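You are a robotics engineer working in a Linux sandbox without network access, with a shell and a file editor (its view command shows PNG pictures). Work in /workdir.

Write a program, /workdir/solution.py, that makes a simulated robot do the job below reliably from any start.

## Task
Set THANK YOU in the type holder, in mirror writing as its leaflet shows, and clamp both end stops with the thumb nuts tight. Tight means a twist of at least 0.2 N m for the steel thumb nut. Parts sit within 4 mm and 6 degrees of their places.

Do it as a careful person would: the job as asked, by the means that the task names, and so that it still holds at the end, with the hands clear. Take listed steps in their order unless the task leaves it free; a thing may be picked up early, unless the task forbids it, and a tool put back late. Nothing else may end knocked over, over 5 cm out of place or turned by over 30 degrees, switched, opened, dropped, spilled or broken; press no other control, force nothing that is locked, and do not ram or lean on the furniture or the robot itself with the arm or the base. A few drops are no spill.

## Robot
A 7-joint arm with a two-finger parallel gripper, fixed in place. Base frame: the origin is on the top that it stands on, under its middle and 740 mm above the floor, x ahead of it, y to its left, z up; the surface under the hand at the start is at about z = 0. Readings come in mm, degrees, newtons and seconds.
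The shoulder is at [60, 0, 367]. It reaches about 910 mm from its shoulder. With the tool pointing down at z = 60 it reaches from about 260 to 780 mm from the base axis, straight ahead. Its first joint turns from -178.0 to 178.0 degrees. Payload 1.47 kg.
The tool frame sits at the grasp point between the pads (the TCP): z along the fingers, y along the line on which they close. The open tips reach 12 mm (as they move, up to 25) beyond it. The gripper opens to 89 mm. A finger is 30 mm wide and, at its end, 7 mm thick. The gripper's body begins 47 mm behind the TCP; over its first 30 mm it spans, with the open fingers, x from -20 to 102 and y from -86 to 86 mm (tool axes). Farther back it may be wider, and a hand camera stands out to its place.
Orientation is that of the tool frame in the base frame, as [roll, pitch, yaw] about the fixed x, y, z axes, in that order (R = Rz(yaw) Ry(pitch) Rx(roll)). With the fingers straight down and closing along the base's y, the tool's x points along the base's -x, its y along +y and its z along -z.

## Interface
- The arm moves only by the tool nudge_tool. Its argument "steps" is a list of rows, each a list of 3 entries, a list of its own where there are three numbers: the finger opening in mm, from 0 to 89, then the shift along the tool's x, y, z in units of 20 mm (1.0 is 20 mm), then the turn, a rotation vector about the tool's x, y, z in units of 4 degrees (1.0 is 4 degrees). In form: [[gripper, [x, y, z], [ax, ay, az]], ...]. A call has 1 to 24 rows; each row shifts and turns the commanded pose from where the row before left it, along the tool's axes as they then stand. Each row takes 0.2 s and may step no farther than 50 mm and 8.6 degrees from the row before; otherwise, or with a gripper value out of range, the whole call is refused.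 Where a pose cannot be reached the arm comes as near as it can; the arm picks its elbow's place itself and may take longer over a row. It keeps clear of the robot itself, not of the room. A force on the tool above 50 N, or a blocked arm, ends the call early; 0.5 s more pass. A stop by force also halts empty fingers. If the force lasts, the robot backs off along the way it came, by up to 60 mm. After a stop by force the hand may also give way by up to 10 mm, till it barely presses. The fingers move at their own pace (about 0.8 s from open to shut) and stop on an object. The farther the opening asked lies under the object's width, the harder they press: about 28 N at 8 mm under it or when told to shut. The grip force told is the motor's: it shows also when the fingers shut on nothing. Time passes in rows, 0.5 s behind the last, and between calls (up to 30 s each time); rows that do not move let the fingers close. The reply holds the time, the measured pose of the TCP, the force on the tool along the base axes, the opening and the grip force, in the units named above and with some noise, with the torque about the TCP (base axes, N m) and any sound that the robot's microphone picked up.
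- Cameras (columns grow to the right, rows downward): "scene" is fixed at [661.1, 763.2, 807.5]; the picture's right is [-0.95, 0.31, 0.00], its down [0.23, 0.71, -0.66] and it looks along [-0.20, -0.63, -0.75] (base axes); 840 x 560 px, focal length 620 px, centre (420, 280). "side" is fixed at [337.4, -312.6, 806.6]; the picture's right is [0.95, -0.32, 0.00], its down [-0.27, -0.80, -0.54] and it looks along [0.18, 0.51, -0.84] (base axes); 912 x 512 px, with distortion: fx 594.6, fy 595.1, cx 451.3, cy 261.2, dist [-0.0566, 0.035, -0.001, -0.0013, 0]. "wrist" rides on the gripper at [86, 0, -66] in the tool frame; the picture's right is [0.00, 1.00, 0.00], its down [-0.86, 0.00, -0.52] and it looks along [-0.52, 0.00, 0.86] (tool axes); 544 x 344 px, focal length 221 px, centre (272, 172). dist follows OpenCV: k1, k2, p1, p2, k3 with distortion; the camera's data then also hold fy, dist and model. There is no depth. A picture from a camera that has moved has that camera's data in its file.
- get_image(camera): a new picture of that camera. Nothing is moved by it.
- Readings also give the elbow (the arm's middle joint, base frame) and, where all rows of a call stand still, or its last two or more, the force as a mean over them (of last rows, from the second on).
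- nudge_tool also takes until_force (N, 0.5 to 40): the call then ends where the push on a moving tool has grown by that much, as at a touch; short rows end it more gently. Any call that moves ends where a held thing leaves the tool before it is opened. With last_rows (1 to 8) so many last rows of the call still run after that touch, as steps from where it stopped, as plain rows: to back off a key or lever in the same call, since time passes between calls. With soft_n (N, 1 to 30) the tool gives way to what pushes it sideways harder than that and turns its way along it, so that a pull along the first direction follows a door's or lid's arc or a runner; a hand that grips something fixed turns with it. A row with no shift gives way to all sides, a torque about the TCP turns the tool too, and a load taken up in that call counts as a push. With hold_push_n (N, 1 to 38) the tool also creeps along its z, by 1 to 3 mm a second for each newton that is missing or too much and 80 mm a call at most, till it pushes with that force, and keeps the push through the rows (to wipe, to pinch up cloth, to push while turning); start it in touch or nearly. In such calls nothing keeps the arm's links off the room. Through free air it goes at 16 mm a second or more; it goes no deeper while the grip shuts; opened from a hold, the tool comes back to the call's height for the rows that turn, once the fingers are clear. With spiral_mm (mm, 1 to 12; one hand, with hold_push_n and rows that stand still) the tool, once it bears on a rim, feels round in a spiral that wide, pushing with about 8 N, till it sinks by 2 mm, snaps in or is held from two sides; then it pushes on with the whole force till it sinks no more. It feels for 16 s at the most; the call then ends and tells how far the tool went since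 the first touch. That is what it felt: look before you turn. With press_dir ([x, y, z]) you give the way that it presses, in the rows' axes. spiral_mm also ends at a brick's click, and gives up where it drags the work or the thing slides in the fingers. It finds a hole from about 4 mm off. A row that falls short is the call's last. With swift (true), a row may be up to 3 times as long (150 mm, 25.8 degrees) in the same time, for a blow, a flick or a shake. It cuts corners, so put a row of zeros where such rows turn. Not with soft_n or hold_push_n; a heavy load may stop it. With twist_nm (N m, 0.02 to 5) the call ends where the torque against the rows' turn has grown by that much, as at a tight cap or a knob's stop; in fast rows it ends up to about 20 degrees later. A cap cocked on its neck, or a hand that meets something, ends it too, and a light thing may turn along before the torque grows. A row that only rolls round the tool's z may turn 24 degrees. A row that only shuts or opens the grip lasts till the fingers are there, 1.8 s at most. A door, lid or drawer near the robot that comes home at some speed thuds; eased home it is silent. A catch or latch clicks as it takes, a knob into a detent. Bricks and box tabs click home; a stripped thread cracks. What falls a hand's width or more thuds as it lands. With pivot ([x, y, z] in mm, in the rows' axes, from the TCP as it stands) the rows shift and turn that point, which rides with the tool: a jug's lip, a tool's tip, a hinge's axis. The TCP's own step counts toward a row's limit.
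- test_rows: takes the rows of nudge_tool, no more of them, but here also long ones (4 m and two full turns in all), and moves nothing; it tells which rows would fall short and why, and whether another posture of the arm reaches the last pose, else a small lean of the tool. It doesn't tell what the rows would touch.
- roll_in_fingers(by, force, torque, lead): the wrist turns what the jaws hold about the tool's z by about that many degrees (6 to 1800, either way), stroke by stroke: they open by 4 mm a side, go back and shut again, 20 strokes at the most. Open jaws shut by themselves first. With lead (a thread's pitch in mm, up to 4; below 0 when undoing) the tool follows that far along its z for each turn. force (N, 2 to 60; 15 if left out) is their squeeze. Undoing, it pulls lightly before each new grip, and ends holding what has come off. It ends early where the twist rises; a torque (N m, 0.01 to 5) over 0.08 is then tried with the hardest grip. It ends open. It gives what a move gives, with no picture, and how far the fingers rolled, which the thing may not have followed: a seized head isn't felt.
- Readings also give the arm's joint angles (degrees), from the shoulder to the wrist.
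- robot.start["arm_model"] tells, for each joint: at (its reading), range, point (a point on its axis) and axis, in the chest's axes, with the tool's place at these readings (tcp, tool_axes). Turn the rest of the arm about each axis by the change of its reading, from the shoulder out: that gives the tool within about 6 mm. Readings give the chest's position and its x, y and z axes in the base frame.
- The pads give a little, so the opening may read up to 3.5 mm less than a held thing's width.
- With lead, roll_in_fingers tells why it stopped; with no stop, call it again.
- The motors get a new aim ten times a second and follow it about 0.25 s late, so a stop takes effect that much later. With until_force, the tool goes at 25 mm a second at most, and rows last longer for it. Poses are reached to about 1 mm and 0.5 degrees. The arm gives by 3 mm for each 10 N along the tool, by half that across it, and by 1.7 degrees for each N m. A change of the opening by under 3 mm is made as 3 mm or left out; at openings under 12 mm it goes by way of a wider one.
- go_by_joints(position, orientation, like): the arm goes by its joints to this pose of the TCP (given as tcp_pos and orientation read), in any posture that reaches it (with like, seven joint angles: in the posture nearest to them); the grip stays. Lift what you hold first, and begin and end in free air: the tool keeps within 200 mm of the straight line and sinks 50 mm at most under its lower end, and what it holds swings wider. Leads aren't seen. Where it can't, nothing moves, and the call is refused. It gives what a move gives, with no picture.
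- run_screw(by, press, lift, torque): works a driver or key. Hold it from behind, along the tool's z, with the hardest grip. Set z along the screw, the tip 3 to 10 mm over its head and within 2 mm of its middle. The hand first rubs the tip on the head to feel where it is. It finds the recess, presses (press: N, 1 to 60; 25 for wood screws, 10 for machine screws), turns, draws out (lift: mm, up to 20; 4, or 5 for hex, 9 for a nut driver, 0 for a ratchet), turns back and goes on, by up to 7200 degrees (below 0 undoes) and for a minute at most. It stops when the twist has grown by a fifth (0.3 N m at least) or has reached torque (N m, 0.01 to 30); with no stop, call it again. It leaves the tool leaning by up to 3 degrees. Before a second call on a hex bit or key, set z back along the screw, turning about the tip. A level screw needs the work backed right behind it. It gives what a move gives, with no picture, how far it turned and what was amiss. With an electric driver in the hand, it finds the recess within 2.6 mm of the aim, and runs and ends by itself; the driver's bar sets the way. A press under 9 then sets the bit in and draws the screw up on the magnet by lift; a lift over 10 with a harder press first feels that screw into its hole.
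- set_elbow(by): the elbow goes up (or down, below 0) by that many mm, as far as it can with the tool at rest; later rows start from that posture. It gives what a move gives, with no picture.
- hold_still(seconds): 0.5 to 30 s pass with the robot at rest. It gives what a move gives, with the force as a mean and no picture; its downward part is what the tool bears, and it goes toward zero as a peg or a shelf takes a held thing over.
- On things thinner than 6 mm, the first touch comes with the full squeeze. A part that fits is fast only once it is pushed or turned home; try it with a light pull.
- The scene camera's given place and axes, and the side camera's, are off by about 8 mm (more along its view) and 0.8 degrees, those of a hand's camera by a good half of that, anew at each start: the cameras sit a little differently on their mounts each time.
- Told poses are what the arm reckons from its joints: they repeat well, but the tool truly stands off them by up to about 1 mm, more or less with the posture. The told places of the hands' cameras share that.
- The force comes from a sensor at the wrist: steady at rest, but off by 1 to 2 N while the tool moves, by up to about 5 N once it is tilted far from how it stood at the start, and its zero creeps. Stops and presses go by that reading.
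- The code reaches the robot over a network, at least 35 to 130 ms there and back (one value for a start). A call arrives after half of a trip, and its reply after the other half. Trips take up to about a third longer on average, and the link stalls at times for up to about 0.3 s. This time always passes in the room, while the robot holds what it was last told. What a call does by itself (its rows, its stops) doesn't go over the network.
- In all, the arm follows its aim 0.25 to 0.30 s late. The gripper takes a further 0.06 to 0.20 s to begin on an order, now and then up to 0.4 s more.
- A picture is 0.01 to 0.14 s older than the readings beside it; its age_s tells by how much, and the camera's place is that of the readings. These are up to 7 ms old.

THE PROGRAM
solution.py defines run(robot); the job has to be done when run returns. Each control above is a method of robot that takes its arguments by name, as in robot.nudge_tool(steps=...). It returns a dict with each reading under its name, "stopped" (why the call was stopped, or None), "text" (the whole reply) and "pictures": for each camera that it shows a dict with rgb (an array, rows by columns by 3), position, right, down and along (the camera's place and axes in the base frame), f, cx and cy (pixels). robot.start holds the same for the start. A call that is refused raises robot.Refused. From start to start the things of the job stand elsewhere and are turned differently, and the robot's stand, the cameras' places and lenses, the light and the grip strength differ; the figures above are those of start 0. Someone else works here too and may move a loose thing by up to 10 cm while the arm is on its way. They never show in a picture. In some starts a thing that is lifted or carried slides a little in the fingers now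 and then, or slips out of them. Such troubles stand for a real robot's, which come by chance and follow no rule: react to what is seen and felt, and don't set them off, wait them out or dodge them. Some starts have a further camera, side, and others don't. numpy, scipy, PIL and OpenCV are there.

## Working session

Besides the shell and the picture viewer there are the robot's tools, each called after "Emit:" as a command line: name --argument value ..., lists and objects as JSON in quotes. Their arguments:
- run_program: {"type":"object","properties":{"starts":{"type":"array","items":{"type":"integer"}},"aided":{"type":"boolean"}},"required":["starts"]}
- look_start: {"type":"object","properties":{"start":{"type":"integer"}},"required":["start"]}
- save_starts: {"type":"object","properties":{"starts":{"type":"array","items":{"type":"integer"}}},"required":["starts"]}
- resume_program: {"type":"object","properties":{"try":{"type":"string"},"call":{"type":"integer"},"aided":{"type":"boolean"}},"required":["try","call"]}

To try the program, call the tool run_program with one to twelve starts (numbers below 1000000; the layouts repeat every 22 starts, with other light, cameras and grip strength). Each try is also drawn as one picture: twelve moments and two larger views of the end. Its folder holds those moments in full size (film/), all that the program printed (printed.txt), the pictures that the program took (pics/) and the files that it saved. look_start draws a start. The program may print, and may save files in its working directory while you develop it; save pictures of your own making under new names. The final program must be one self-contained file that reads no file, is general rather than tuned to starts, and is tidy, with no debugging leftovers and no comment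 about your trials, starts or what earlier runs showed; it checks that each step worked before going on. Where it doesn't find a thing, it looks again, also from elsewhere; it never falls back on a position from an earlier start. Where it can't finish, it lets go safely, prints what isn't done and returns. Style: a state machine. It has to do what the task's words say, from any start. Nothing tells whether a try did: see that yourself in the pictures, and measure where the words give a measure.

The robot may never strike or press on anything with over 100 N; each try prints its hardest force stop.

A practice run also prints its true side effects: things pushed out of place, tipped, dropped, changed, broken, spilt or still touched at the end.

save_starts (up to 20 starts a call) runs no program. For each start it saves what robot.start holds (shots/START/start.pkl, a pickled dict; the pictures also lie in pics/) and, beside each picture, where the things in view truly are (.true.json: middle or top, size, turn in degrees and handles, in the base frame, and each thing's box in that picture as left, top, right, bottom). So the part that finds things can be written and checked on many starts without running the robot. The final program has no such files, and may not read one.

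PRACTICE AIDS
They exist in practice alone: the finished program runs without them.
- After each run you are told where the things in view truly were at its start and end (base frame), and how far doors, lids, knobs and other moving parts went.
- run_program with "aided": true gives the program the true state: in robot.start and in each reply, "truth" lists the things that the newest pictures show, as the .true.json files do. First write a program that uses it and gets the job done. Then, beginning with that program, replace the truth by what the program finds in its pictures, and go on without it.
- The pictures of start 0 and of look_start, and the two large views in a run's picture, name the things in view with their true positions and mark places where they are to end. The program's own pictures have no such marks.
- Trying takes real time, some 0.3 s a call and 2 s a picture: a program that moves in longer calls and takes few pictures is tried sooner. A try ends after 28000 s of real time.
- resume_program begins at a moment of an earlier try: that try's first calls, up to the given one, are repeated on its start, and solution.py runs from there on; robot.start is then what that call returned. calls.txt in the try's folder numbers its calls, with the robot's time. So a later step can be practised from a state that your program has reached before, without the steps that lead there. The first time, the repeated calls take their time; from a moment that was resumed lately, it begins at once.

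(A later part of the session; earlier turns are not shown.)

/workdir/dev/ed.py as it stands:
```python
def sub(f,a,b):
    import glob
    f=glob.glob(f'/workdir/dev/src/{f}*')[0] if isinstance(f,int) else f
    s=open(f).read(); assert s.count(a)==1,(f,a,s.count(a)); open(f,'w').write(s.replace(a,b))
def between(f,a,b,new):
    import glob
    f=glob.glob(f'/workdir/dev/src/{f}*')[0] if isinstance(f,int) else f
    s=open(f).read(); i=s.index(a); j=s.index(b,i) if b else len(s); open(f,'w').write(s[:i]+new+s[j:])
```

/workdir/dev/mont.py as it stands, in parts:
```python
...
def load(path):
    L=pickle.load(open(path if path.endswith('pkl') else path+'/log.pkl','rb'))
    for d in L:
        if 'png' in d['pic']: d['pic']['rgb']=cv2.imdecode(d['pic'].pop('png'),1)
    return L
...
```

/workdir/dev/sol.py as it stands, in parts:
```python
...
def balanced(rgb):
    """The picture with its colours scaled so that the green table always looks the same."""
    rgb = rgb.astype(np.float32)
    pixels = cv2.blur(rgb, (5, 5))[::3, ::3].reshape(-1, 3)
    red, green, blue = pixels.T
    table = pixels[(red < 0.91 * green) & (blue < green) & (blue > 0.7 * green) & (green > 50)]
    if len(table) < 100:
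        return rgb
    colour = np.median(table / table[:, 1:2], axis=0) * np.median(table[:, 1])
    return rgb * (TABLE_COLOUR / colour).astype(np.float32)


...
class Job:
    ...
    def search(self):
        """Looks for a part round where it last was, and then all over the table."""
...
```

View /workdir/runs/068_start195/pics/000_scene.png

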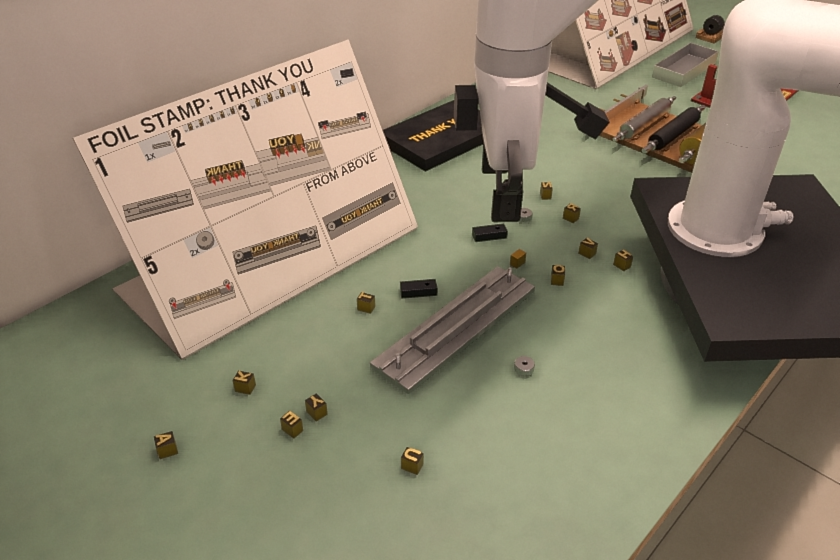

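```bash
cd /workdir; cat dev/jb.py; ls dev/*.py | wc -l; ls shots | wc -l; cat dev/src/50*.py dev/src/55*.py
```

```text
from t15 import *
class Fake:
    class Refused(Exception): pass
    def __init__(s,start): s.start=start
def getlog(r): return load(glob.glob('/workdir/runs/'+r.replace('_','_start'))[0])
def mkjob(r,idx=-1):
    L=getlog(r); d=L[idx]; folder=glob.glob('/workdir/runs/'+r.replace('_','_start'))[0]
    try: start=pickle.load(open(folder+'/end.pkl','rb'))['start']
    except FileNotFoundError: start=pickle.load(open('/workdir/shots/%d/start.pkl'%(int(r.split('_')[1])%22),'rb'))
    job=Job(Fake(start)); job.arm.read(d['st']); job.arm.mount=d['mount']; job.arm.aim=job.arm.pose
    job.room=job.planner.room=room=mkroom(d); room.lid=find_lid([mkview(e,d["mount"]) for e in L if e["cam"]=="wrist" and e["tag"].split()[0] in("survey","calibrate")])
    first=next(e for e in L if e['mount'].any()); h=room.holder; room.holder=first['holder']
    room.map_clutter([mkview(e,np.zeros(6)) for e in L if e['cam']=='wrist' and e['tag'].split()[0] in('survey','calibrate') and not View.remount(mkview(e),d['mount'])]); room.holder=h
    return job,L
def moveto(job,pose):
    job.arm.joints=job.arm.kinematics.solve(pose,job.arm.joints); job.arm.pose=job.arm.aim=pose
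97
32
# ---------------------------------------------------------------- measuring parts

SQUARE = ((1, 1), (-1, 1), (-1, -1), (1, -1))
FACE_CORNERS = {(axis, side > 0): np.roll([(side, a, b * side) for a, b in SQUARE], axis, 1)
                for axis in range(3) for side in (1, -1)}


@functools.lru_cache(maxsize=None)
def glyph_image(name, blur):
    """The letter's face at 10 pixels a mm, with its middle at (150, 150)."""
    image = np.zeros((301, 301), np.float32)
    outlines = [[pair.split(",") for pair in outline.split()] for outline in GLYPHS[name].split("|")]
    cv2.fillPoly(image, [np.array(outline).astype(np.int32) + 150 for outline in outlines], 1)
    return cv2.GaussianBlur(image, (0, 0), blur)


def soft(depth):
    """How much of a pixel is covered that lies this many pixels inside an edge."""
    return 0.5 + 0.5 * np.tanh(depth / 0.9)


def grown(mask, pixels):
    return cv2.dilate(mask.astype(np.uint8), np.ones((2 * pixels + 1,) * 2)) > 0


def spun(pose, degrees):
    """The pose turned about the vertical through it."""
    return shift(pose[:3, 3]) @ turn(Z, degrees) @ shift(-pose[:3, 3]) @ pose


class Patch:
    """Some pixels of a picture, to which a part is fitted: it is drawn in free colours among the known solids."""

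    CHANNELS = np.array([[0.12, 1.0, 0.3], [0.12, -0.82, 0.3], [0.12, 0.0, -0.6]], np.float32)

    def __init__(self, view, mask, solids=()):
        self.view = view
        rows, columns = (index[::len(index) // 2500 + 1] for index in np.nonzero(mask & view.usable))
        self.pixels = np.c_[columns, rows].astype(float)
        colours = view.rgb @ self.CHANNELS
        self.colours = colours[rows, columns]
        rays = np.c_[(self.pixels - view.middle) / view.focal, np.ones(len(rows))] @ view.pose[:3, :3].T
        self.rays = rays / norm(rays, axis=1, keepdims=True)
        self.ramps = ((self.pixels - self.pixels.mean(0)) / 20).T
        self.floor = view.place - self.rays * view.place[2] / np.minimum(self.rays[:, 2:], -0.01)

        # What lies round the patch, shadows and all, is carried on into it.
        around = np.dstack([colours, np.ones(mask.shape, np.float32)]) * (~mask & view.usable)[..., None]
        around = (cv2.GaussianBlur(around, (19, 19), 3) + 1e-3 * cv2.blur(around, (61, 61)))[rows, columns]
        backdrop = [np.ones(len(rows)), *(around[:, :3] / (around[:, 3:] + 1e-12) / 20).T, *self.ramps]
        drawn = [entry for entry in (self.draw(*solid) for solid in solids) if entry[0].sum() > 10]
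        self.depth = np.full(len(rows), np.inf)
        for cover, layers, depth in drawn:
            shows = np.prod([1 - other * (nearer < depth) for other, _, nearer in drawn], axis=0)
            backdrop += [layer * shows for layer in layers if layer @ shows > 5]
            self.depth = np.where(cover > 0.5, np.minimum(self.depth, depth), self.depth)
        self.backdrop = np.array(backdrop)
        self.contrast = norm(self.unexplained(self.backdrop))

    def unexplained(self, design):
        colours = np.linalg.solve(design @ design.T + 0.01 * np.eye(len(design)), design @ self.colours)
        return (self.colours - design.T @ colours).ravel()

    def cover_by(self, pose, points):
        """The pixels' cover by the outline of a convex cloud of points."""
        corners = self.view.project(apply(pose, points))
        corners = corners[cv2.convexHull(corners.astype(np.float32), returnPoints=False)[:, 0]]
        inward = (np.roll(corners, -1, 0) - corners)[:, ::-1] * (-1, 1)
        inward /= norm(inward, axis=1, keepdims=True) + 1e-9
        return soft((self.pixels @ inward.T - (corners * inward).sum(1)).min(1))

    def draw_nut(self, pose, eye):
        """The pixels' cover by the nut's rim, by the wall of its collar, and by its flats."""
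        radius, _, top = np.array(SIZES["nut"]) / 2
        under = COLLAR_HEIGHT - top
        disc = self.cover_by(pose, circles(radius, under, top))
        face = self.cover_by(pose, circles(radius - 0.4, top if eye[2] > top else under)) * (not under <= eye[2] <= top)
        collar = self.cover_by(pose, circles(COLLAR_RADIUS, -top, under)) * (1 - disc * (eye[2] > under))
        foot = self.cover_by(pose, circles(COLLAR_RADIUS, -top)) * (eye[2] < -top)
        return [(disc - face) * (1 - collar), collar - foot, face * (1 - collar) + foot]

    def draw(self, name, pose):
        """The pixels' cover by a solid, by each of its faces (largest first) and marks, and its distance."""
        half = np.array(SIZES[name]) / 2
        eye, rays = apply(inverse(pose), self.view.place), self.rays @ pose[:3, :3] + 1e-9
        scale = self.view.focal / norm(eye)
        depth = ((-np.sign(rays) * half - eye) / rays).max(1)
        on_top = eye[:2] + rays[:, :2] * (np.sign(eye[2]) * half[2] - eye[2]) / rays[:, 2:]
        if name == "nut":
            faces = self.draw_nut(pose, eye)
        else:
            drop = RELIEF * Z / 2 * (name in GLYPHS)
            faces = [np.zeros(len(rays))] if (abs(eye) <= half).all() else []
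            for axis in np.nonzero(abs(eye) > half)[0]:
                sights = FACE_CORNERS[axis, eye[axis] > 0] * (half - drop) - drop - eye
                inward = np.cross(sights[[1, 2, 3, 0]], sights)
                faces.append(soft(rays @ (inward.T * self.view.focal / norm(inward, axis=1))).prod(1))
        layers = sorted(faces, key=lambda cover: -cover.sum())
        if name in ("nut", "stop") and abs(eye[2]) > half[2]:
            hole = (STOP_HOLE * (name == "stop"), 0)
            layers.append(soft((HOLE_RADIUS - norm(on_top - hole, axis=1)) * scale))
        if name in GLYPHS:
            places = np.clip(on_top[None] * 10 + 150, 0, 300).astype(np.float32)
            glyph = cv2.remap(glyph_image(name, round(7 / scale) + 1), places, None, cv2.INTER_LINEAR)[0]
            layers.append((faces[-1] - glyph) * (eye[2] > half[2]))
        return sum(faces), layers, depth

    def errors(self, name, pose):
        cover, layers, depth = self.draw(name, pose)
        shows = soft(self.depth + 3 - depth)
        behind = 1 - cover * shows
        floor = abs(apply(inverse(pose), self.floor))
        if name == "nut":
            floor = np.c_[norm(floor[:, :2], axis=1), 0 * floor[:, 1], floor[:, 2]]
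        shadow = np.exp(-norm(np.maximum(floor - np.array(SIZES[name]) / 2, 0), axis=1) / 4)
        design = [self.backdrop * behind, shadow * behind, np.array(layers) * shows, self.ramps * layers[0] * shows]
        # The ground round a raised letter is black, not brass.
        ground = np.maximum(layers[-1], 0) * shows * (name in GLYPHS)
        too_yellow = max(0, ground @ (self.colours[:, 2] - 22)) / np.sqrt(ground.sum() + 1)
        return np.append(self.unexplained(np.vstack(design)), too_yellow)


def misfit(patches, name, pose):
    """What share of the patches' contrast a part leaves unexplained."""
    return norm([norm(patch.errors(name, pose)) for patch in patches]) / norm([patch.contrast for patch in patches])


def fit(patches, name, posed, freedoms, rounds=6):
    """The misfit and the pose of the best among posed(values), from values of zero on."""
    def errors_at(values):
        pose = posed(values)
        return np.concatenate([patch.errors(name, pose) for patch in patches])

    values = np.zeros(freedoms)
    errors = errors_at(values)
    for _ in range(rounds):
        slopes = np.array([errors_at(values + 0.1 * unit) - errors for unit in np.eye(freedoms)]) / 0.1
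        step = -np.linalg.solve(slopes @ slopes.T + 60 * np.eye(freedoms), slopes @ errors)
        errors, values = min(((errors_at(tried), tried) for tried in (values + step, values + 2.5 * step)),
                             key=lambda entry: norm(entry[0]))
        if norm(step) < 0.03:
            break
    return norm(errors) / norm([patch.contrast for patch in patches]), posed(values)


def settle(patches, name, pose, freedoms=3):
    """Fits a part that may be shifted and turned on its support; a fourth freedom is its height."""
    turns = name != "nut" or abs(pose[2, 2]) < 0.9
    return fit(patches, name, lambda v: shift(v[0], v[1], v[3:].sum()) @ spun(pose, 2 * v[2] * turns), freedoms)


def upright_types(patches, names, middle):
    """The (misfit, pose, name) of the likeliest among these types, standing with their middle about here."""
    guesses = [(name, flat(*middle[:2], yaw, middle[2])) for name in names for yaw in range(0, 360, 15)]
    likeliest = sorted(guesses, key=lambda guess: misfit(patches, *guess))[:8]
    return [(*settle(patches, name, pose), name) for name, pose in likeliest]


def recognise(patch):
    """The (misfit, pose, name) of each reading of a patch as an upright part, best first."""
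    view, middle = patch.view, patch.pixels.mean(0)
    readings = upright_types([patch], GLYPHS, view.point_at(middle, TYPE_HEIGHT / 2))
    for name, yaws in (("nut", (0,)), ("stop", range(0, 180, 12)), ("space", range(0, 180, 15))):
        height = SIZES[name][2]
        guesses = [flat(*view.point_at(middle, height * share)[:2], yaw, height / 2)
                   for share in (0.5, 0.75, 1) for yaw in yaws]
        readings.append((*settle([patch], name, min(guesses, key=lambda pose: misfit([patch], name, pose))), name))
        if name == "stop":
            readings.append((*settle([patch], name, spun(readings[-1][1], 180)), name))
    return sorted(readings, key=lambda entry: entry[0])


def likeness(view, name, pose):
    """How well the picture shows the top of a part within 3 mm of this pose, 1 at best."""
    width, depth, height = SIZES[name]
    top = grid(np.linspace(-0.45, 0.45, 17) * width, np.linspace(-0.45, 0.45, 17) * depth, (height / 2,))
    if name == "stop":
        # Its inner half alone: the nut covers the rest.
        return view.sample(view.black, apply(pose, top * (0.35, 0.7, 1) - 14 * X)).mean()
    if name not in GLYPHS:
        return view.sample(view.grey if name == "nut" else view.brass, apply(pose, top * (0.7, 0.7, 1))).mean()
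    face = glyph_image(name, 5)[tuple((top[:, 1::-1] * 10 + 150).astype(int).T)]
    seen = [view.sample(view.rgb[..., 0], apply(pose, top + offset))
            for offset in grid(np.arange(-3, 3.1, 0.5), np.arange(-2, 2.1, 0.5), (0,))]
    return max(np.corrcoef(face, values + 1e-3 * top[:, 0])[0, 1] for values in seen)


def blobs(view, pixels):
    """(mask, place on the table) of each lump among these pixels that is about as large as a part."""
    solid = (pixels & view.usable).astype(np.uint8)
    for operation in (cv2.MORPH_CLOSE, cv2.MORPH_OPEN):
        solid = cv2.morphologyEx(solid, operation, np.ones((3, 3)))
    count, labels, stats, middles = cv2.connectedComponentsWithStats(solid)
    inside = cv2.distanceTransform(solid, cv2.DIST_L2, 3)
    for label in range(1, count):
        spot = view.point_at(middles[label], 10)
        depth = (spot - view.place) @ view.pose[:3, 2]
        area = stats[label, cv2.CC_STAT_AREA] * (depth / view.focal) ** 2 * depth / norm(spot - view.place)
        if 100 < area < 3500 and stats[label, cv2.CC_STAT_AREA] > 25:
            if inside[labels == label].max() * depth / view.focal > 4:
                yield labels == label, spot


def lying(name, pose):
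    """The pose tipped onto the nearest face, on the table."""
    axis = abs(pose[2, :3]).argmax()
    up = pose[:3, axis] * np.sign(pose[2, axis])
    level = shift(pose[:2, 3], SIZES[name][axis] / 2)
    level[:3, :3] = Rotation.align_vectors([Z], [up])[0].as_matrix() @ pose[:3, :3]
    return level


def tumbled(pose, values):
    """The pose shifted, and turned about its middle, by six values."""
    moved = shift(pose[:3, 3] + values[:3])
    moved[:3, :3] = Rotation.from_rotvec(4 * values[3:], degrees=True).as_matrix() @ pose[:3, :3]
    return moved


def turned_over(pose, rotations):
    for rotation in rotations.as_matrix():
        other = pose.copy()
        other[:3, :3] = pose[:3, :3] @ rotation
        yield other


def locate(patches, name, spot):
    """The misfit and the pose of a part that lies near a point, any way up."""
    def best(poses, count):
        return sorted(poses, key=lambda pose: misfit(patches, name, pose))[:count]

    def refined(poses, rounds):
        found = [fit(patches, name, functools.partial(tumbled, pose), 6, rounds) for pose in poses]
        return sorted(found, key=lambda entry: entry[0])

    def guesses(point):
        level = [spun(pose, yaw) for pose in turned_over(shift(point), quarter_turns) for yaw in range(0, 90, 15)]
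        return best(level, 5) + best(turned_over(shift(point), Rotation.random(200, random_state=1)), 3)

    quarter_turns = Rotation.create_group("O")
    found = refined(guesses(spot), 5)
    found = refined([found[0][1], *guesses(found[0][1][:3, 3])], 5)
    found = refined(turned_over(found[0][1], quarter_turns), 2)
    score, pose = refined([pose for _, pose in found[:4]], 8)[0]
    rest = pose
    if name == "nut":
        # It is round, so its y may as well be level; and it shows so little contrast that all its rests are tried.
        pose = pose @ turn(Z, np.degrees(np.arctan2(pose[2, 1], pose[2, 0])))
        on_rim = (lying(name, flat(*pose[:2, 3], yaw) @ turn(Y, 90)) for yaw in range(0, 360, 15))
        rests = (rest @ turn(X, flip) for rest in [flat(*pose[:2, 3]), *best(on_rim, 3)] for flip in (0, 180))
        _, rest = min((settle(patches, name, lying(name, rest), 4) for rest in [pose, *rests]),
                      key=lambda entry: entry[0])
    level_score, level = settle(patches, name, lying(name, rest))
    tipped = lying(name, pose)
    if level_score < 1.12 * score or norm(turn_between(pose, tipped)) < 10 and abs(pose - tipped)[2, 3] < 4:
        return level_score, level
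    return score, pose


def has_slid(before, pixels, after):
    """True if the edges within these pixels have moved between two pictures from the hand."""
    smooth = (cv2.GaussianBlur(np.sqrt(view.rgb), (0, 0), 0.8) for view in (before, after))
    first, second = (np.sqrt(norm(cv2.Sobel(image, cv2.CV_32F, 0, 1), axis=2)) for image in smooth)
    rows, columns = np.nonzero(pixels & before.usable)
    match = {by: np.corrcoef(first[rows, columns], second[rows + by, columns])[0, 1] for by in range(-15, 16)}
    moved = max(match, key=match.get)
    dbg('  slide', moved, match[moved])  #D
    return abs(moved) > 1 or match[moved] < 0.5
```

```bash
cd /workdir/dev; cat > t80.py <<'E'
from sol import *
import glob
from PIL import Image
import re
seen={}
for f in sorted(glob.glob('/workdir/runs/*/pics/000_scene.png')+glob.glob('/workdir/shots/*/pics/000_scene.png')):
    k=re.search(r'(\d+)/pics',f).group(1); seen[k]=f
R={'scene':[],'wrist':[],'side':[]}
import os
for k,f in seen.items():
  for cam in R:
    g=f.replace('scene',cam)
    if not os.path.exists(g): continue
    rgb=np.array(Image.open(g).convert('RGB')).astype(np.float32)
    p=cv2.blur(rgb,(5,5))[::3,::3].reshape(-1,3); r,gg,b=p.T
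    green=(gg*gg>1.22*r*b)&(gg>50)&(b>0.6*gg)&(r<1.1*gg)
    t=p[green]; c=np.median(t/t[:,1:2],axis=0)
    old=((r<0.91*gg)&(b<gg)&(b>0.7*gg)&(gg>50))
    R[cam].append((int(k),c[0],c[2],np.median(t[:,1]),green.mean(),old.mean(),1/(c[0]*c[2])))
np.set_printoptions(precision=3,suppress=True,linewidth=150)
for cam in R:
    A=np.array(R[cam]); print(cam,len(A)); print(' mean',A.mean(0)[1:],'sd',A.std(0)[1:]); print(' min',A.min(0)[1:],'max',A.max(0)[1:])
    print(A[np.argsort(A[:,5]/A[:,4])[:6]])
E
python3 t80.py
```

```text
scene 71
 mean [  0.833   0.867 141.568   0.427   0.414   1.388] sd [ 0.031  0.034 12.495  0.048  0.069  0.044]
 min [  0.752   0.791 118.36    0.278   0.      1.294] max [  0.967   0.944 183.12    0.532   0.522   1.535]
[[195.      0.967   0.791 139.16    0.453   0.      1.307]
 [189.      0.905   0.811 145.32    0.443   0.313   1.362]
 [  4.      0.823   0.792 159.4     0.504   0.46    1.535]
 [ 22.      0.869   0.803 125.96    0.396   0.382   1.433]
 [ 13.      0.852   0.809 157.56    0.396   0.383   1.451]
 [144.      0.849   0.805 132.08    0.356   0.344   1.462]]
wrist 71
 mean [  0.837   0.866 139.823   0.52    0.504   1.382] sd [ 0.031  0.03  13.331  0.098  0.114  0.039]
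 min [  0.758   0.795 104.24    0.292   0.023   1.27 ] max [  0.924   0.94  171.4     0.714   0.702   1.468]
[[  192.        0.924     0.795   128.36      0.609     0.023     1.362]
 [22011.        0.898     0.827   142.56      0.459     0.402     1.347]
 [  161.        0.897     0.83    136.56      0.43      0.392     1.343]
 [  189.        0.885     0.825   152.52      0.431     0.405     1.371]
 [    6.        0.854     0.806   136.32      0.512     0.494     1.453]
 [  149.        0.873     0.847   143.7       0.545     0.526     1.352]]
side 71
 mean [  0.835   0.872 142.965   0.259   0.252   1.375] sd [ 0.035  0.034 14.754  0.073  0.077  0.039]
 min [ 0.75   0.8   80.84   0.132  0.02   1.278] max [  0.922   0.951 172.24    0.504   0.503   1.477]
[[ 193.       0.922    0.81   143.12     0.242    0.02     1.34 ]
 [  15.       0.898    0.829  144.64     0.358    0.319    1.344]
 [   8.       0.889    0.827  136.       0.239    0.224    1.36 ]
 [ 190.       0.89     0.847  154.88     0.208    0.196    1.327]
 [ 189.       0.892    0.831  166.64     0.232    0.219    1.35 ]
 [7007.       0.891    0.833  127.76     0.224    0.212    1.348]]
```

```bash
cd /workdir/dev; cat > t81.py <<'E'
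from jb import *
import random
np.set_printoptions(precision=3,suppress=True,linewidth=150)
def cols(rgb):
    rgb=rgb.astype(np.float32); p=cv2.blur(rgb,(5,5))[::3,::3].reshape(-1,3); r,g,b=p.T
    out=[]
    for m in ((r<0.91*g)&(b<g)&(b>0.7*g)&(g>50),(g*g>1.2*r*b)&(g>50)&(b>0.65*g)&(r<1.1*g)):
        t=p[m]
        out.append(np.r_[np.median(t/t[:,1:2],axis=0)[::2],np.median(t[:,1]),m.mean()] if len(t)>100 else np.zeros(4))
    return np.array(out)
for f in sorted(glob.glob('/workdir/runs/06[78]_*'))+sorted(glob.glob('/workdir/runs/05[89]_*')):
    L=load(f); A=np.array([cols(cv2.imdecode(d['pic']['png'],1) if 'png' in d['pic'] else d['pic']['rgb']) for d in L if d['cam']=='wrist'] or [np.zeros((2,4))])
    D=A[:,1]-A[:,0]
    print(f[-12:],len(A),'old',A[:,0].mean(0),'new',A[:,1].mean(0),'maxdiff',abs(D).max(0),'minshare',A[:,1,3].min())
E
python3 t81.py
```

```text
067_start188 95 old [  0.847   0.843 140.242   0.677] new [  0.847   0.843 140.05    0.684] maxdiff [0.    0.    0.76  0.015] minshare 0.38767319636884856
068_start179 103 old [  0.833   0.897 162.394   0.703] new [  0.833   0.897 162.316   0.706] maxdiff [0.    0.001 1.22  0.019] minshare 0.39350215002388916
068_start182 80 old [  0.851   0.871 116.745   0.733] new [  0.851   0.871 116.639   0.737] maxdiff [0.    0.    1.    0.013] minshare 0.35981844242713806
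068_start187 119 old [  0.806   0.915 137.436   0.682] new [  0.806   0.914 137.422   0.686] maxdiff [0.001 0.001 2.5   0.049] minshare 0.41036789297658866
068_start189 564 old [  0.886   0.822 137.882   0.516] new [  0.888   0.823 138.718   0.553] maxdiff [ 0.017  0.01  18.44   0.133] minshare 0.07118967988533206
068_start190 127 old [  0.852   0.856 125.574   0.643] new [  0.852   0.856 125.165   0.655] maxdiff [0.001 0.001 2.36  0.037] minshare 0.34878165312947923
068_start191 78 old [  0.823   0.845 144.878   0.738] new [  0.823   0.845 144.563   0.748] maxdiff [0.001 0.    1.64  0.031] minshare 0.45384615384615384
068_start192 94 old [  0.879   0.762 117.426   0.043] new [  0.923   0.794 123.179   0.684] maxdiff [  0.931   0.801 143.12    0.832] minshare 0.38982322025800287
068_start193 84 old [  0.855   0.822 120.826   0.686] new [  0.855   0.822 120.578   0.695] maxdiff [0.001 0.    1.06  0.027] minshare 0.34706163401815576
068_start194 110 old [  0.824   0.911 127.268   0.661] new [  0.824   0.911 127.276   0.661] maxdiff [0.    0.    0.48  0.007] minshare 0.3383659818442427
068_start195 1 old [0. 0. 0. 0.] new [0. 0. 0. 0.] maxdiff [0. 0. 0. 0.] minshare 0.0
068_start196 143 old [  0.806   0.861 126.837   0.671] new [  0.806   0.86  126.744   0.676] maxdiff [0.001 0.001 1.24  0.019] minshare 0.3585284280936455
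068_start197 112 old [  0.875   0.859 152.46    0.644] new [  0.875   0.859 152.009   0.656] maxdiff [0.001 0.001 2.24  0.031] minshare 0.3896798853320593
058_start136 182 old [  0.822   0.866 142.639   0.661] new [  0.822   0.866 142.378   0.669] maxdiff [0.001 0.    2.16  0.025] minshare 0.3876254180602007
058_start138 216 old [  0.836   0.864 138.999   0.661] new [  0.836   0.864 138.824   0.666] maxdiff [0.    0.    0.88  0.014] minshare 0.3552317247969422
058_start141 185 old [  0.833   0.88  141.262   0.663] new [  0.833   0.88  141.134   0.666] maxdiff [0.    0.001 0.96  0.017] minshare 0.36870520783564265
059_start139 198 old [  0.815   0.878 141.357   0.685] new [  0.815   0.878 141.221   0.689] maxdiff [0.001 0.001 1.24  0.017] minshare 0.39641662685140944
059_start140 210 old [  0.883   0.83  128.371   0.607] new [  0.884   0.83  128.183   0.631] maxdiff [0.002 0.004 8.76  0.093] minshare 0.3252747252747253
059_start142 230 old [  0.82    0.917 129.393   0.646] new [  0.82    0.916 129.279   0.644] maxdiff [0.001 0.002 1.88  0.034] minshare 0.36225513616817967
059_start144 174 old [  0.851   0.82  125.606   0.496] new [  0.852   0.82  125.203   0.505] maxdiff [0.001 0.001 1.64  0.029] minshare 0.15093167701863355
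059_start145 174 old [  0.802   0.876 130.009   0.674] new [  0.802   0.876 129.907   0.678] maxdiff [0.    0.001 0.68  0.016] minshare 0.3882943143812709
059_start147 294 old [  0.828   0.909 130.313   0.666] new [  0.828   0.909 130.251   0.666] maxdiff [0.    0.001 0.64  0.009] minshare 0.4016244624940277
059_start148 231 old [  0.859   0.822 118.338   0.648] new [  0.859   0.822 118.062   0.658] maxdiff [0.001 0.    1.48  0.024] minshare 0.38614429049211657
059_start149 184 old [  0.874   0.846 131.268   0.653] new [  0.874   0.846 130.807   0.664] maxdiff [0.001 0.001 3.24  0.029] minshare 0.3365504061156235
```

```bash
cd /workdir/dev; python3 - <<'E'
from ed import *
sub(40,"table = pixels[(red < 0.91 * green) & (blue < green) & (blue > 0.7 * green) & (green > 50)]","table = pixels[(green ** 2 > 1.2 * red * blue) & (red < 1.1 * green) & (blue > 0.65 * green) & (green > 50)]")
E
cd ..; for r in 067_start188 068_start187 068_start197; do echo == $r; grep -B6 -A12 "shut on nothing" runs/$r/dbg.txt | grep -v "  pic\|things" | cut -c1-150; done; echo; grep -B42 -A22 "does not come tight" runs/068_start197/dbg.txt | cut -c1-150
```

```text
== 067_start188
choose T <241.0 359.2 106.3|89.9>
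approach H <241.0 359.2 106.3|89.9>
  measured 0.29 <0.4 0.5 0.0|0.0> True 37.00 0
take H <389.6 254.2 85.2|49.2>
! 1 the fingers shut on nothing in place of the H
search H <389.5 252.5 84.8|49.0>
  stray [328.26 178.78 12.00] 1.72
examine H <384.4 246.8 199.9|-56.1>
  stray [329.06 181.98 12.00] 2.42
  stray [290.66 193.98 50.00] 0.65
! examined H <328.7 180.3 11.5|-128.9> [-0.00 0.00 1.00] 0.39 3
inspect H <338.8 175.4 91.0|159.0>
== 068_start187
  review 2 [True]
choose H <334.2 74.3 154.4|-19.6>
approach H <334.2 74.3 154.4|-19.6>
  measured 0.18 <0.0 -0.2 -0.3|-0.0> False 37.00 65.00
take H <303.8 -128.5 78.3|-53.8>
! 1 the fingers shut on nothing in place of the H
search H <303.4 -128.4 79.0|-53.9>
  stray [203.45 -57.83 12.00] 1.81
examine H <283.7 -102.0 200.4|-109.0>
  stray [204.25 -57.03 7.00] 2.45
  stray [233.05 -35.43 50.00] 0.86
  stray [223.45 -90.63 50.00] 0.84
! examined H <203.8 -58.6 8.0|109.6> [-1.00 0.00 -0.00] 0.21 3
== 068_start197
choose T <180.8 315.7 106.6|8.2>
approach H <180.8 315.7 106.6|8.2>
  measured 0.22 <0.3 -0.6 0.0|0.1> True 37.00 0
take H <362.4 231.2 86.1|92.7>
! 1 the fingers shut on nothing in place of the H
search H <360.5 230.5 85.7|93.8>
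  stray [413.80 146.45 7.00] 0.82
  stray [401.80 182.45 50.00] 0.58
examine H <362.4 222.3 200.0|-11.1>
  stray [412.20 149.65 12.00] 2.42
  stray [438.60 118.45 50.00] 0.95
! examined H <412.6 149.5 11.5|-95.9> [-0.00 -0.00 1.00] 0.26 3

  stopped nudge_tool stopped in row 9: the torque grew by the amount asked; the com [235.0, 325.8, 56.3] [-2.5, -1.3, 0.7]
  strokes 10
tighten nut <235.0 325.8 56.3|-54.8>
  stopped nudge_tool stopped in row 4: the torque grew by the amount asked; the com [236.0, 324.7, 56.2] [-0.6, -1.2, 0.2]
  proof 0.40 1 10.80 0.38
  stopped nudge_tool stopped in row 8: the torque grew by the amount asked; the com [237.5, 325.0, 57.3] [0.7, 0.7, 0.6]
  proof 0.40 2 20.80 0.30
  stopped nudge_tool stopped in row 9: the force on the tool changed by as much as  [236.5, 325.1, 65.0] [-0.3, -0.2, 0.8]
  height -0.51
check nut <236.2 324.6 108.1|-180.0>
  pic 106 call 475
choose nut <236.2 324.6 108.1|-180.0>
approach nut <236.2 324.6 108.1|-180.0>
  pic 107 call 479
  measured 0.31 <-0.1 1.0 0.0|0.0> True 42.00 0
take nut <324.7 162.7 78.2|120.0>
  pic 108 call 483
  gripped 0.80 0.48 [-0.28 -0.31 0.00]
carry nut <324.3 163.9 73.2|120.0>
  pic 109 call 488
  slide 0 0.81
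  holder <-2.0 -0.1 0.0|0.1>
insert_nut nut <9.3 292.6 86.1|-171.8>
  stopped nudge_tool stopped in row 10: the force on the tool changed by as much as [7.8, 291.6, 61.2] [0.8, -1.0, 1.0]
  down [-0.30 0.41 6.10] [0.80 -1.00 1.00]
run_down nut <7.8 291.6 61.2|-171.7>
  stopped nudge_tool stopped in row 9: the arm was blocked (arm near the robot's bo [8.8, 291.7, 57.1] [0.6, 0.0, 0.6]
  strokes 2
tighten nut <8.8 291.7 57.1|7.9>
  proof 0.40 0 37.20 0.40
  proof 0.40 0 39.10 0.39
  proof 0.33 0 39.40 0.33
  proof 0.33 0 38.10 0.34
  proof 0.29 0 36.30 0.29
  proof 0.29 0 37.20 0.30
  proof 0.26 0 37.00 0.27
  proof 0.26 0 39.70 0.28
  proof 0.23 0 39.00 0.22
  proof 0.23 0 39.40 0.23
  proof 0.23 0 39.30 0.25
  stopped nudge_tool stopped in row 6: the force on the tool changed by as much as  [7.6, 292.1, 68.6] [-0.4, -0.5, 1.4]
  height 3.09
! 12 a nut does not come tight
run_down nut <7.4 292.2 76.2|-175.5>
  stopped nudge_tool stopped in row 8: the torque grew by the amount asked; the com [8.1, 291.2, 56.9] [-1.5, 0.9, 0.0]
  strokes 6
tighten nut <8.1 291.2 56.9|12.5>
  proof 0.40 0 35.80 0.42
  stopped nudge_tool stopped in row 7: the torque grew by the amount asked; the com [7.8, 290.9, 56.4] [0.3, -1.3, 0.4]
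  proof 0.40 1 19.00 0.30
  stopped nudge_tool stopped in row 4: the torque grew by the amount asked; the com [8.5, 291.6, 57.2] [-1.0, -2.3, 1.5]
  proof 0.33 2 6.70 0.32
  stopped nudge_tool stopped in row 9: the force on the tool changed by as much as  [9.0, 292.5, 65.0] [-0.2, -0.6, 1.3]
  height -0.51
check nut <9.8 291.8 108.0|-122.2>
  pic 110 call 613
choose nut <9.8 291.8 108.0|-122.2>
review nut <9.8 291.8 108.0|-122.2>
  pic 111 call 615
  pic 112 call 617
  review 2 [True, True, True, True, True, True, True, True, True, True, True, True, True]
choose nut <109.5 329.6 154.4|-61.8>
finish nut <109.5 329.6 154.4|-61.8>
END clock 857.00 calls 617 pics 113 cpu 44.24
```

```bash
cd /workdir; grep -n "blocked" runs/068_start197/calls.txt | cut -c1-600; grep -l "blocked" runs/0[3-6]*/dbg.txt; grep -h "blocked" runs/0[3-6]*/dbg.txt | cut -c1-160; head -3 runs/068_start197/calls.txt; grep -n "make_room\|pull\|holder a" runs/068_start197/dbg.txt
```

```text
runs/068_start197/dbg.txt
  stopped nudge_tool stopped in row 9: the arm was blocked (arm near the robot's bo [8.8, 291.7, 57.1] [0.6, 0.0, 0.6]
1 1.0 s nudge_tool
2 2.4 s nudge_tool
3 2.4 s get_image
68:make_room None <472.1 -39.8 105.4|-149.9>
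69:  pull <174.5 273.9 40.6|10.4> <175.8 309.7 40.6|5.4>
70:  pulled 34.30 <175.4 309.5 37.1|6.7> [-4.20 -8.30 -0.10]
74:  holder about <112.9 300.4 0.0|8.5> 1.16
77:  holder anew <115.8 301.1 0.0|7.7> <116.3 301.0 0.0|7.7>
80:make_room None <104.6 322.0 154.2|-62.0>
81:  pull <116.3 301.0 40.6|7.7> <123.2 310.0 40.6|7.7>
82:  pulled 34.10 <124.8 309.4 39.3|8.2> [-4.60 -13.30 4.40]
86:  holder about <119.3 306.0 0.0|8.1> 1.19
89:  holder anew <121.9 308.5 0.0|8.3> <122.0 308.3 0.0|8.3>
```

```bash
cd /workdir; awk '/^lost nut/{f=1} f' runs/068_start196/dbg.txt | grep -v "things\|stray\|^choose\|^inspect" | cut -c1-150 | head -130
```

```text
lost nut <114.6 290.1 73.0|-29.9>
! 11 the nut slipped out of the fingers
search nut <114.3 289.9 102.2|-29.9>
  pic 83 call 345
  pic 84 call 347
examine nut <114.2 290.5 200.0|125.0>
  pic 85 call 349
  pic 86 call 352
  pic 87 call 355
! examined nut <105.9 234.0 6.5|0.0> [0.00 0.00 -1.00] 0.60 3
review nut <111.9 267.2 106.7|79.9>
  pic 88 call 357
  pic 89 call 359
  review 2 [True, True, True, True, True, True, True, True, True, True, True]
approach nut <135.3 398.7 154.0|96.3>
  pic 90 call 363
  measured 0.78 <-0.1 -1.9 0.0|0.0> False 42.00 75.00
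! 11 the nut is no longer where it was seen
search nut <105.9 249.0 78.8|90.2>
  pic 91 call 365
  pic 92 call 367
examine nut <106.6 233.8 200.5|10.3>
  pic 93 call 369
  pic 94 call 371
  pic 95 call 373
! examined nut <104.4 235.5 10.7|129.2> [0.45 0.00 0.89] 0.60 3
! examined nut <104.5 235.6 10.6|129.1> [0.46 -0.00 0.89] 0.60 3
examine nut <167.7 223.8 167.4|-9.9>
! 11 the nut was not found
  look at <106.8 235.1 10.0|0.0> 1
  pic 96 call 376
    read nut <105.7 233.9 6.5|0.0> 0.17 0.68
approach nut <160.4 266.0 91.3|-150.0>
  pic 97 call 381
  measured 0.83 <0.1 -3.7 0.0|0.0> False 42.00 -15.00
! 11 the nut is no longer where it was seen
search nut <105.4 253.7 79.7|90.0>
  pic 98 call 383
  pic 99 call 385
examine nut <105.8 235.0 200.0|60.0>
  pic 100 call 387
  pic 101 call 391
  pic 102 call 394
! examined nut <105.7 234.4 6.5|-133.7> [0.00 0.00 -1.00] 0.58 3
approach nut <106.1 268.1 107.2|90.1>
  pic 103 call 397
  measured 0.76 <-1.3 1.0 0.0|-0.0> False 41.11 -15.00
! 11 the nut is no longer where it was seen
search nut <106.0 249.7 79.3|91.5>
  pic 104 call 400
  pic 105 call 402
examine nut <105.8 234.9 200.4|86.6>
  pic 106 call 404
  pic 107 call 408
  pic 108 call 412
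! examined nut <105.9 235.1 6.5|-73.0> [-0.00 0.00 -1.00] 0.63 3
approach nut <104.9 267.4 111.7|91.4>
  pic 109 call 415
  measured 0.79 <-0.8 -0.1 0.0|-0.0> False 41.11 -15.00
! 11 the nut is no longer where it was seen
search nut <105.3 250.3 79.2|92.0>
  pic 110 call 418
  pic 111 call 420
examine nut <105.8 235.9 201.1|112.1>
  pic 112 call 422
  pic 113 call 424
  pic 114 call 428
! examined nut <105.8 233.8 6.5|13.0> [0.00 -0.00 -1.00] 0.24 3
approach nut <166.2 248.1 62.6|-168.0>
  pic 115 call 433
  measured 0.73 <0.3 -2.9 0.0|-0.0> False 42.00 -25.00
take nut <100.7 256.5 77.6|103.1>
! 11 the nut lies awkwardly
set_down nut <100.1 259.4 77.2|103.0>
  stopped nudge_tool stopped in row 20: the force on the tool changed by as much as [124.7, 276.5, 31.8] [0.2, -0.6, 0.1]
  put <125.1 274.6 6.3|13.1> [-0.00 -0.00 -1.00]
examine nut <119.8 296.8 77.3|103.0>
  pic 116 call 443
  pic 117 call 445
  pic 118 call 447
! examined nut <126.6 271.8 6.5|173.3> [-0.00 0.00 -1.00] 0.48 3
approach nut <129.3 264.0 85.5|108.1>
  pic 119 call 450
  measured 0.62 <1.6 1.1 0.0|0.0> False 36.00 75.00
take nut <113.7 281.1 79.3|143.4>
! 11 the nut lies awkwardly
set_down nut <123.5 274.6 75.5|143.1>
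  stopped nudge_tool stopped in row 20: the force on the tool changed by as much as [191.7, 513.5, 26.7] [-0.2, 0.1, 1.4]
  put <174.3 526.6 16.2|-157.7> [0.81 0.47 -0.35]
examine nut <224.4 488.1 55.2|143.3>
  pic 120 call 462
  pic 121 call 464
  pic 122 call 466
! examined nut <183.7 527.2 13.0|0.0> [-1.00 -0.00 0.00] 0.73 3
approach nut <185.4 525.5 95.0|173.5>
  pic 123 call 470
  measured 0.67 <0.0 1.8 3.7|0.0> False 42.00 55.00
! 11 the nut has moved
approach nut <152.3 557.6 75.0|135.8>
  pic 124 call 473
  measured 0.64 <0.0 -0.0 0.6|0.0> False 42.00 55.00
take nut <148.1 558.1 75.6|137.3>
  stopped nudge_tool stopped in row 1: the held thing left the tool; the commanded  [168.6, 538.9, 34.1] [0.1, -0.9, -0.1]
! 11 the fingers shut on nothing in place of the nut
search nut <146.0 557.4 75.0|138.6>
  pic 125 call 480
  pic 126 call 482
examine nut <178.8 528.9 200.6|158.6>
  pic 127 call 484
  pic 128 call 486
  pic 129 call 488
! examined nut <193.2 514.7 13.0|0.0> [-1.00 -0.00 0.00] 0.61 3
approach nut <180.5 521.6 104.4|-21.7>
  pic 130 call 491
  measured 0.75 <0.0 -0.0 2.8|0.0> False 42.00 65.00
take nut <209.9 545.2 76.9|60.8>
! 11 the nut lies awkwardly
set_down nut <201.6 527.5 76.4|55.9>
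  stopped nudge_tool stopped in row 20: the force on the tool changed by as much as [185.9, 526.1, 26.9] [-1.3, -0.3, 0.7]
  put <201.5 525.0 10.9|-4.2> [-0.18 0.00 0.98]
examine nut <144.8 529.2 56.1|-3.9>
  pic 131 call 504
  pic 132 call 506
  pic 133 call 508
! examined nut <200.1 525.4 6.5|-169.9> [0.00 -0.00 1.00] 0.26 3
approach nut <204.0 513.5 89.8|101.2>
  pic 134 call 512
  measured 0.51 <0.4 -1.7 0.0|-0.0> True 42.00 0
take nut <199.6 525.5 79.1|100.3>
  pic 135 call 516
```

Emit:
save_starts --starts '[200,201,202,203,204,205,206,207,208,209,210,211,212,213,214,215,216,217,218,219]'

```text
shots/200: start.pkl, pics/000_scene.true.json, pics/000_wrist.true.json, pics/000_side.true.json
shots/201: start.pkl, pics/000_scene.true.json, pics/000_wrist.true.json, pics/000_side.true.json
shots/202: start.pkl, pics/000_scene.true.json, pics/000_wrist.true.json, pics/000_side.true.json
shots/203: start.pkl, pics/000_scene.true.json, pics/000_wrist.true.json, pics/000_side.true.json
shots/204: start.pkl, pics/000_scene.true.json, pics/000_wrist.true.json, pics/000_side.true.json
shots/205: start.pkl, pics/000_scene.true.json, pics/000_wrist.true.json, pics/000_side.true.json
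shots/206: start.pkl, pics/000_scene.true.json, pics/000_wrist.true.json, pics/000_side.true.json
shots/207: start.pkl, pics/000_scene.true.json, pics/000_wrist.true.json, pics/000_side.true.json
shots/208: start.pkl, pics/000_scene.true.json, pics/000_wrist.true.json, pics/000_side.true.json
shots/209: start.pkl, pics/000_scene.true.json, pics/000_wrist.true.json, pics/000_side.true.json
shots/210: start.pkl, pics/000_scene.true.json, pics/000_wrist.true.json, pics/000_side.true.json
shots/211: start.pkl, pics/000_scene.true.json, pics/000_wrist.true.json, pics/000_side.true.json
shots/212: start.pkl, pics/000_scene.true.json, pics/000_wrist.true.json, pics/000_side.true.json
shots/213: start.pkl, pics/000_scene.true.json, pics/000_wrist.true.json, pics/000_side.true.json
shots/214: start.pkl, pics/000_scene.true.json, pics/000_wrist.true.json, pics/000_side.true.json
shots/215: start.pkl, pics/000_scene.true.json, pics/000_wrist.true.json, pics/000_side.true.json
shots/216: start.pkl, pics/000_scene.true.json, pics/000_wrist.true.json, pics/000_side.true.json
shots/217: start.pkl, pics/000_scene.true.json, pics/000_wrist.true.json, pics/000_side.true.json
shots/218: start.pkl, pics/000_scene.true.json, pics/000_wrist.true.json, pics/000_side.true.json
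shots/219: start.pkl, pics/000_scene.true.json, pics/000_wrist.true.json, pics/000_side.true.json
```

Emit:
save_starts --starts '[220,221,222,223,224,225,226,227,228,229,230,231,232,233,234,235,236,237,238,239]'

```text
shots/220: start.pkl, pics/000_scene.true.json, pics/000_wrist.true.json, pics/000_side.true.json
shots/221: start.pkl, pics/000_scene.true.json, pics/000_wrist.true.json, pics/000_side.true.json
shots/222: start.pkl, pics/000_scene.true.json, pics/000_wrist.true.json, pics/000_side.true.json
shots/223: start.pkl, pics/000_scene.true.json, pics/000_wrist.true.json, pics/000_side.true.json
shots/224: start.pkl, pics/000_scene.true.json, pics/000_wrist.true.json, pics/000_side.true.json
shots/225: start.pkl, pics/000_scene.true.json, pics/000_wrist.true.json, pics/000_side.true.json
shots/226: start.pkl, pics/000_scene.true.json, pics/000_wrist.true.json, pics/000_side.true.json
shots/227: start.pkl, pics/000_scene.true.json, pics/000_wrist.true.json, pics/000_side.true.json
shots/228: start.pkl, pics/000_scene.true.json, pics/000_wrist.true.json, pics/000_side.true.json
shots/229: start.pkl, pics/000_scene.true.json, pics/000_wrist.true.json, pics/000_side.true.json
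shots/230: start.pkl, pics/000_scene.true.json, pics/000_wrist.true.json, pics/000_side.true.json
shots/231: start.pkl, pics/000_scene.true.json, pics/000_wrist.true.json, pics/000_side.true.json
shots/232: start.pkl, pics/000_scene.true.json, pics/000_wrist.true.json, pics/000_side.true.json
shots/233: start.pkl, pics/000_scene.true.json, pics/000_wrist.true.json, pics/000_side.true.json
shots/234: start.pkl, pics/000_scene.true.json, pics/000_wrist.true.json, pics/000_side.true.json
shots/235: start.pkl, pics/000_scene.true.json, pics/000_wrist.true.json, pics/000_side.true.json
shots/236: start.pkl, pics/000_scene.true.json, pics/000_wrist.true.json, pics/000_side.true.json
shots/237: start.pkl, pics/000_scene.true.json, pics/000_wrist.true.json, pics/000_side.true.json
shots/238: start.pkl, pics/000_scene.true.json, pics/000_wrist.true.json, pics/000_side.true.json
shots/239: start.pkl, pics/000_scene.true.json, pics/000_wrist.true.json, pics/000_side.true.json
```

Emit:
save_starts --starts '[240,241,242,243,244,245,246,247,248,249,250,251,252,253,254,255,256,257,258,259]'

```text
shots/240: start.pkl, pics/000_scene.true.json, pics/000_wrist.true.json, pics/000_side.true.json
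shots/241: start.pkl, pics/000_scene.true.json, pics/000_wrist.true.json, pics/000_side.true.json
shots/242: start.pkl, pics/000_scene.true.json, pics/000_wrist.true.json, pics/000_side.true.json
shots/243: start.pkl, pics/000_scene.true.json, pics/000_wrist.true.json, pics/000_side.true.json
shots/244: start.pkl, pics/000_scene.true.json, pics/000_wrist.true.json, pics/000_side.true.json
shots/245: start.pkl, pics/000_scene.true.json, pics/000_wrist.true.json, pics/000_side.true.json
shots/246: start.pkl, pics/000_scene.true.json, pics/000_wrist.true.json, pics/000_side.true.json
shots/247: start.pkl, pics/000_scene.true.json, pics/000_wrist.true.json, pics/000_side.true.json
shots/248: start.pkl, pics/000_scene.true.json, pics/000_wrist.true.json, pics/000_side.true.json
shots/249: start.pkl, pics/000_scene.true.json, pics/000_wrist.true.json, pics/000_side.true.json
shots/250: start.pkl, pics/000_scene.true.json, pics/000_wrist.true.json, pics/000_side.true.json
shots/251: start.pkl, pics/000_scene.true.json, pics/000_wrist.true.json, pics/000_side.true.json
shots/252: start.pkl, pics/000_scene.true.json, pics/000_wrist.true.json, pics/000_side.true.json
shots/253: start.pkl, pics/000_scene.true.json, pics/000_wrist.true.json, pics/000_side.true.json
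shots/254: start.pkl, pics/000_scene.true.json, pics/000_wrist.true.json, pics/000_side.true.json
shots/255: start.pkl, pics/000_scene.true.json, pics/000_wrist.true.json, pics/000_side.true.json
shots/256: start.pkl, pics/000_scene.true.json, pics/000_wrist.true.json, pics/000_side.true.json
shots/257: start.pkl, pics/000_scene.true.json, pics/000_wrist.true.json, pics/000_side.true.json
shots/258: start.pkl, pics/000_scene.true.json, pics/000_wrist.true.json, pics/000_side.true.json
shots/259: start.pkl, pics/000_scene.true.json, pics/000_wrist.true.json, pics/000_side.true.json
```

Emit:
save_starts --starts '[260,261,262,263,264,265,266,267,268,269,270,271,272,273,274,275,276,277,278,279]'

```text
shots/260: start.pkl, pics/000_scene.true.json, pics/000_wrist.true.json, pics/000_side.true.json
shots/261: start.pkl, pics/000_scene.true.json, pics/000_wrist.true.json, pics/000_side.true.json
shots/262: start.pkl, pics/000_scene.true.json, pics/000_wrist.true.json, pics/000_side.true.json
shots/263: start.pkl, pics/000_scene.true.json, pics/000_wrist.true.json, pics/000_side.true.json
shots/264: start.pkl, pics/000_scene.true.json, pics/000_wrist.true.json, pics/000_side.true.json
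shots/265: start.pkl, pics/000_scene.true.json, pics/000_wrist.true.json, pics/000_side.true.json
shots/266: start.pkl, pics/000_scene.true.json, pics/000_wrist.true.json, pics/000_side.true.json
shots/267: start.pkl, pics/000_scene.true.json, pics/000_wrist.true.json, pics/000_side.true.json
shots/268: start.pkl, pics/000_scene.true.json, pics/000_wrist.true.json, pics/000_side.true.json
shots/269: start.pkl, pics/000_scene.true.json, pics/000_wrist.true.json, pics/000_side.true.json
shots/270: start.pkl, pics/000_scene.true.json, pics/000_wrist.true.json, pics/000_side.true.json
shots/271: start.pkl, pics/000_scene.true.json, pics/000_wrist.true.json, pics/000_side.true.json
shots/272: start.pkl, pics/000_scene.true.json, pics/000_wrist.true.json, pics/000_side.true.json
shots/273: start.pkl, pics/000_scene.true.json, pics/000_wrist.true.json, pics/000_side.true.json
shots/274: start.pkl, pics/000_scene.true.json, pics/000_wrist.true.json, pics/000_side.true.json
shots/275: start.pkl, pics/000_scene.true.json, pics/000_wrist.true.json, pics/000_side.true.json
shots/276: start.pkl, pics/000_scene.true.json, pics/000_wrist.true.json, pics/000_side.true.json
shots/277: start.pkl, pics/000_scene.true.json, pics/000_wrist.true.json, pics/000_side.true.json
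shots/278: start.pkl, pics/000_scene.true.json, pics/000_wrist.true.json, pics/000_side.true.json
shots/279: start.pkl, pics/000_scene.true.json, pics/000_wrist.true.json, pics/000_side.true.json
```

Emit:
save_starts --starts '[280,281,282,283,284,285,286,287,288,289,290,291,292,293,294,295,296,297,298,195]'

```text
shots/280: start.pkl, pics/000_scene.true.json, pics/000_wrist.true.json, pics/000_side.true.json
shots/281: start.pkl, pics/000_scene.true.json, pics/000_wrist.true.json, pics/000_side.true.json
shots/282: start.pkl, pics/000_scene.true.json, pics/000_wrist.true.json, pics/000_side.true.json
shots/283: start.pkl, pics/000_scene.true.json, pics/000_wrist.true.json, pics/000_side.true.json
shots/284: start.pkl, pics/000_scene.true.json, pics/000_wrist.true.json, pics/000_side.true.json
shots/285: start.pkl, pics/000_scene.true.json, pics/000_wrist.true.json, pics/000_side.true.json
shots/286: start.pkl, pics/000_scene.true.json, pics/000_wrist.true.json, pics/000_side.true.json
shots/287: start.pkl, pics/000_scene.true.json, pics/000_wrist.true.json, pics/000_side.true.json
shots/288: start.pkl, pics/000_scene.true.json, pics/000_wrist.true.json, pics/000_side.true.json
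shots/289: start.pkl, pics/000_scene.true.json, pics/000_wrist.true.json, pics/000_side.true.json
shots/290: start.pkl, pics/000_scene.true.json, pics/000_wrist.true.json, pics/000_side.true.json
shots/291: start.pkl, pics/000_scene.true.json, pics/000_wrist.true.json, pics/000_side.true.json
shots/292: start.pkl, pics/000_scene.true.json, pics/000_wrist.true.json, pics/000_side.true.json
shots/293: start.pkl, pics/000_scene.true.json, pics/000_wrist.true.json, pics/000_side.true.json
shots/294: start.pkl, pics/000_scene.true.json, pics/000_wrist.true.json, pics/000_side.true.json
shots/295: start.pkl, pics/000_scene.true.json, pics/000_wrist.true.json, pics/000_side.true.json
shots/296: start.pkl, pics/000_scene.true.json, pics/000_wrist.true.json, pics/000_side.true.json
shots/297: start.pkl, pics/000_scene.true.json, pics/000_wrist.true.json, pics/000_side.true.json
shots/298: start.pkl, pics/000_scene.true.json, pics/000_wrist.true.json, pics/000_side.true.json
shots/195: start.pkl, pics/000_scene.true.json, pics/000_wrist.true.json, pics/000_side.true.json
```

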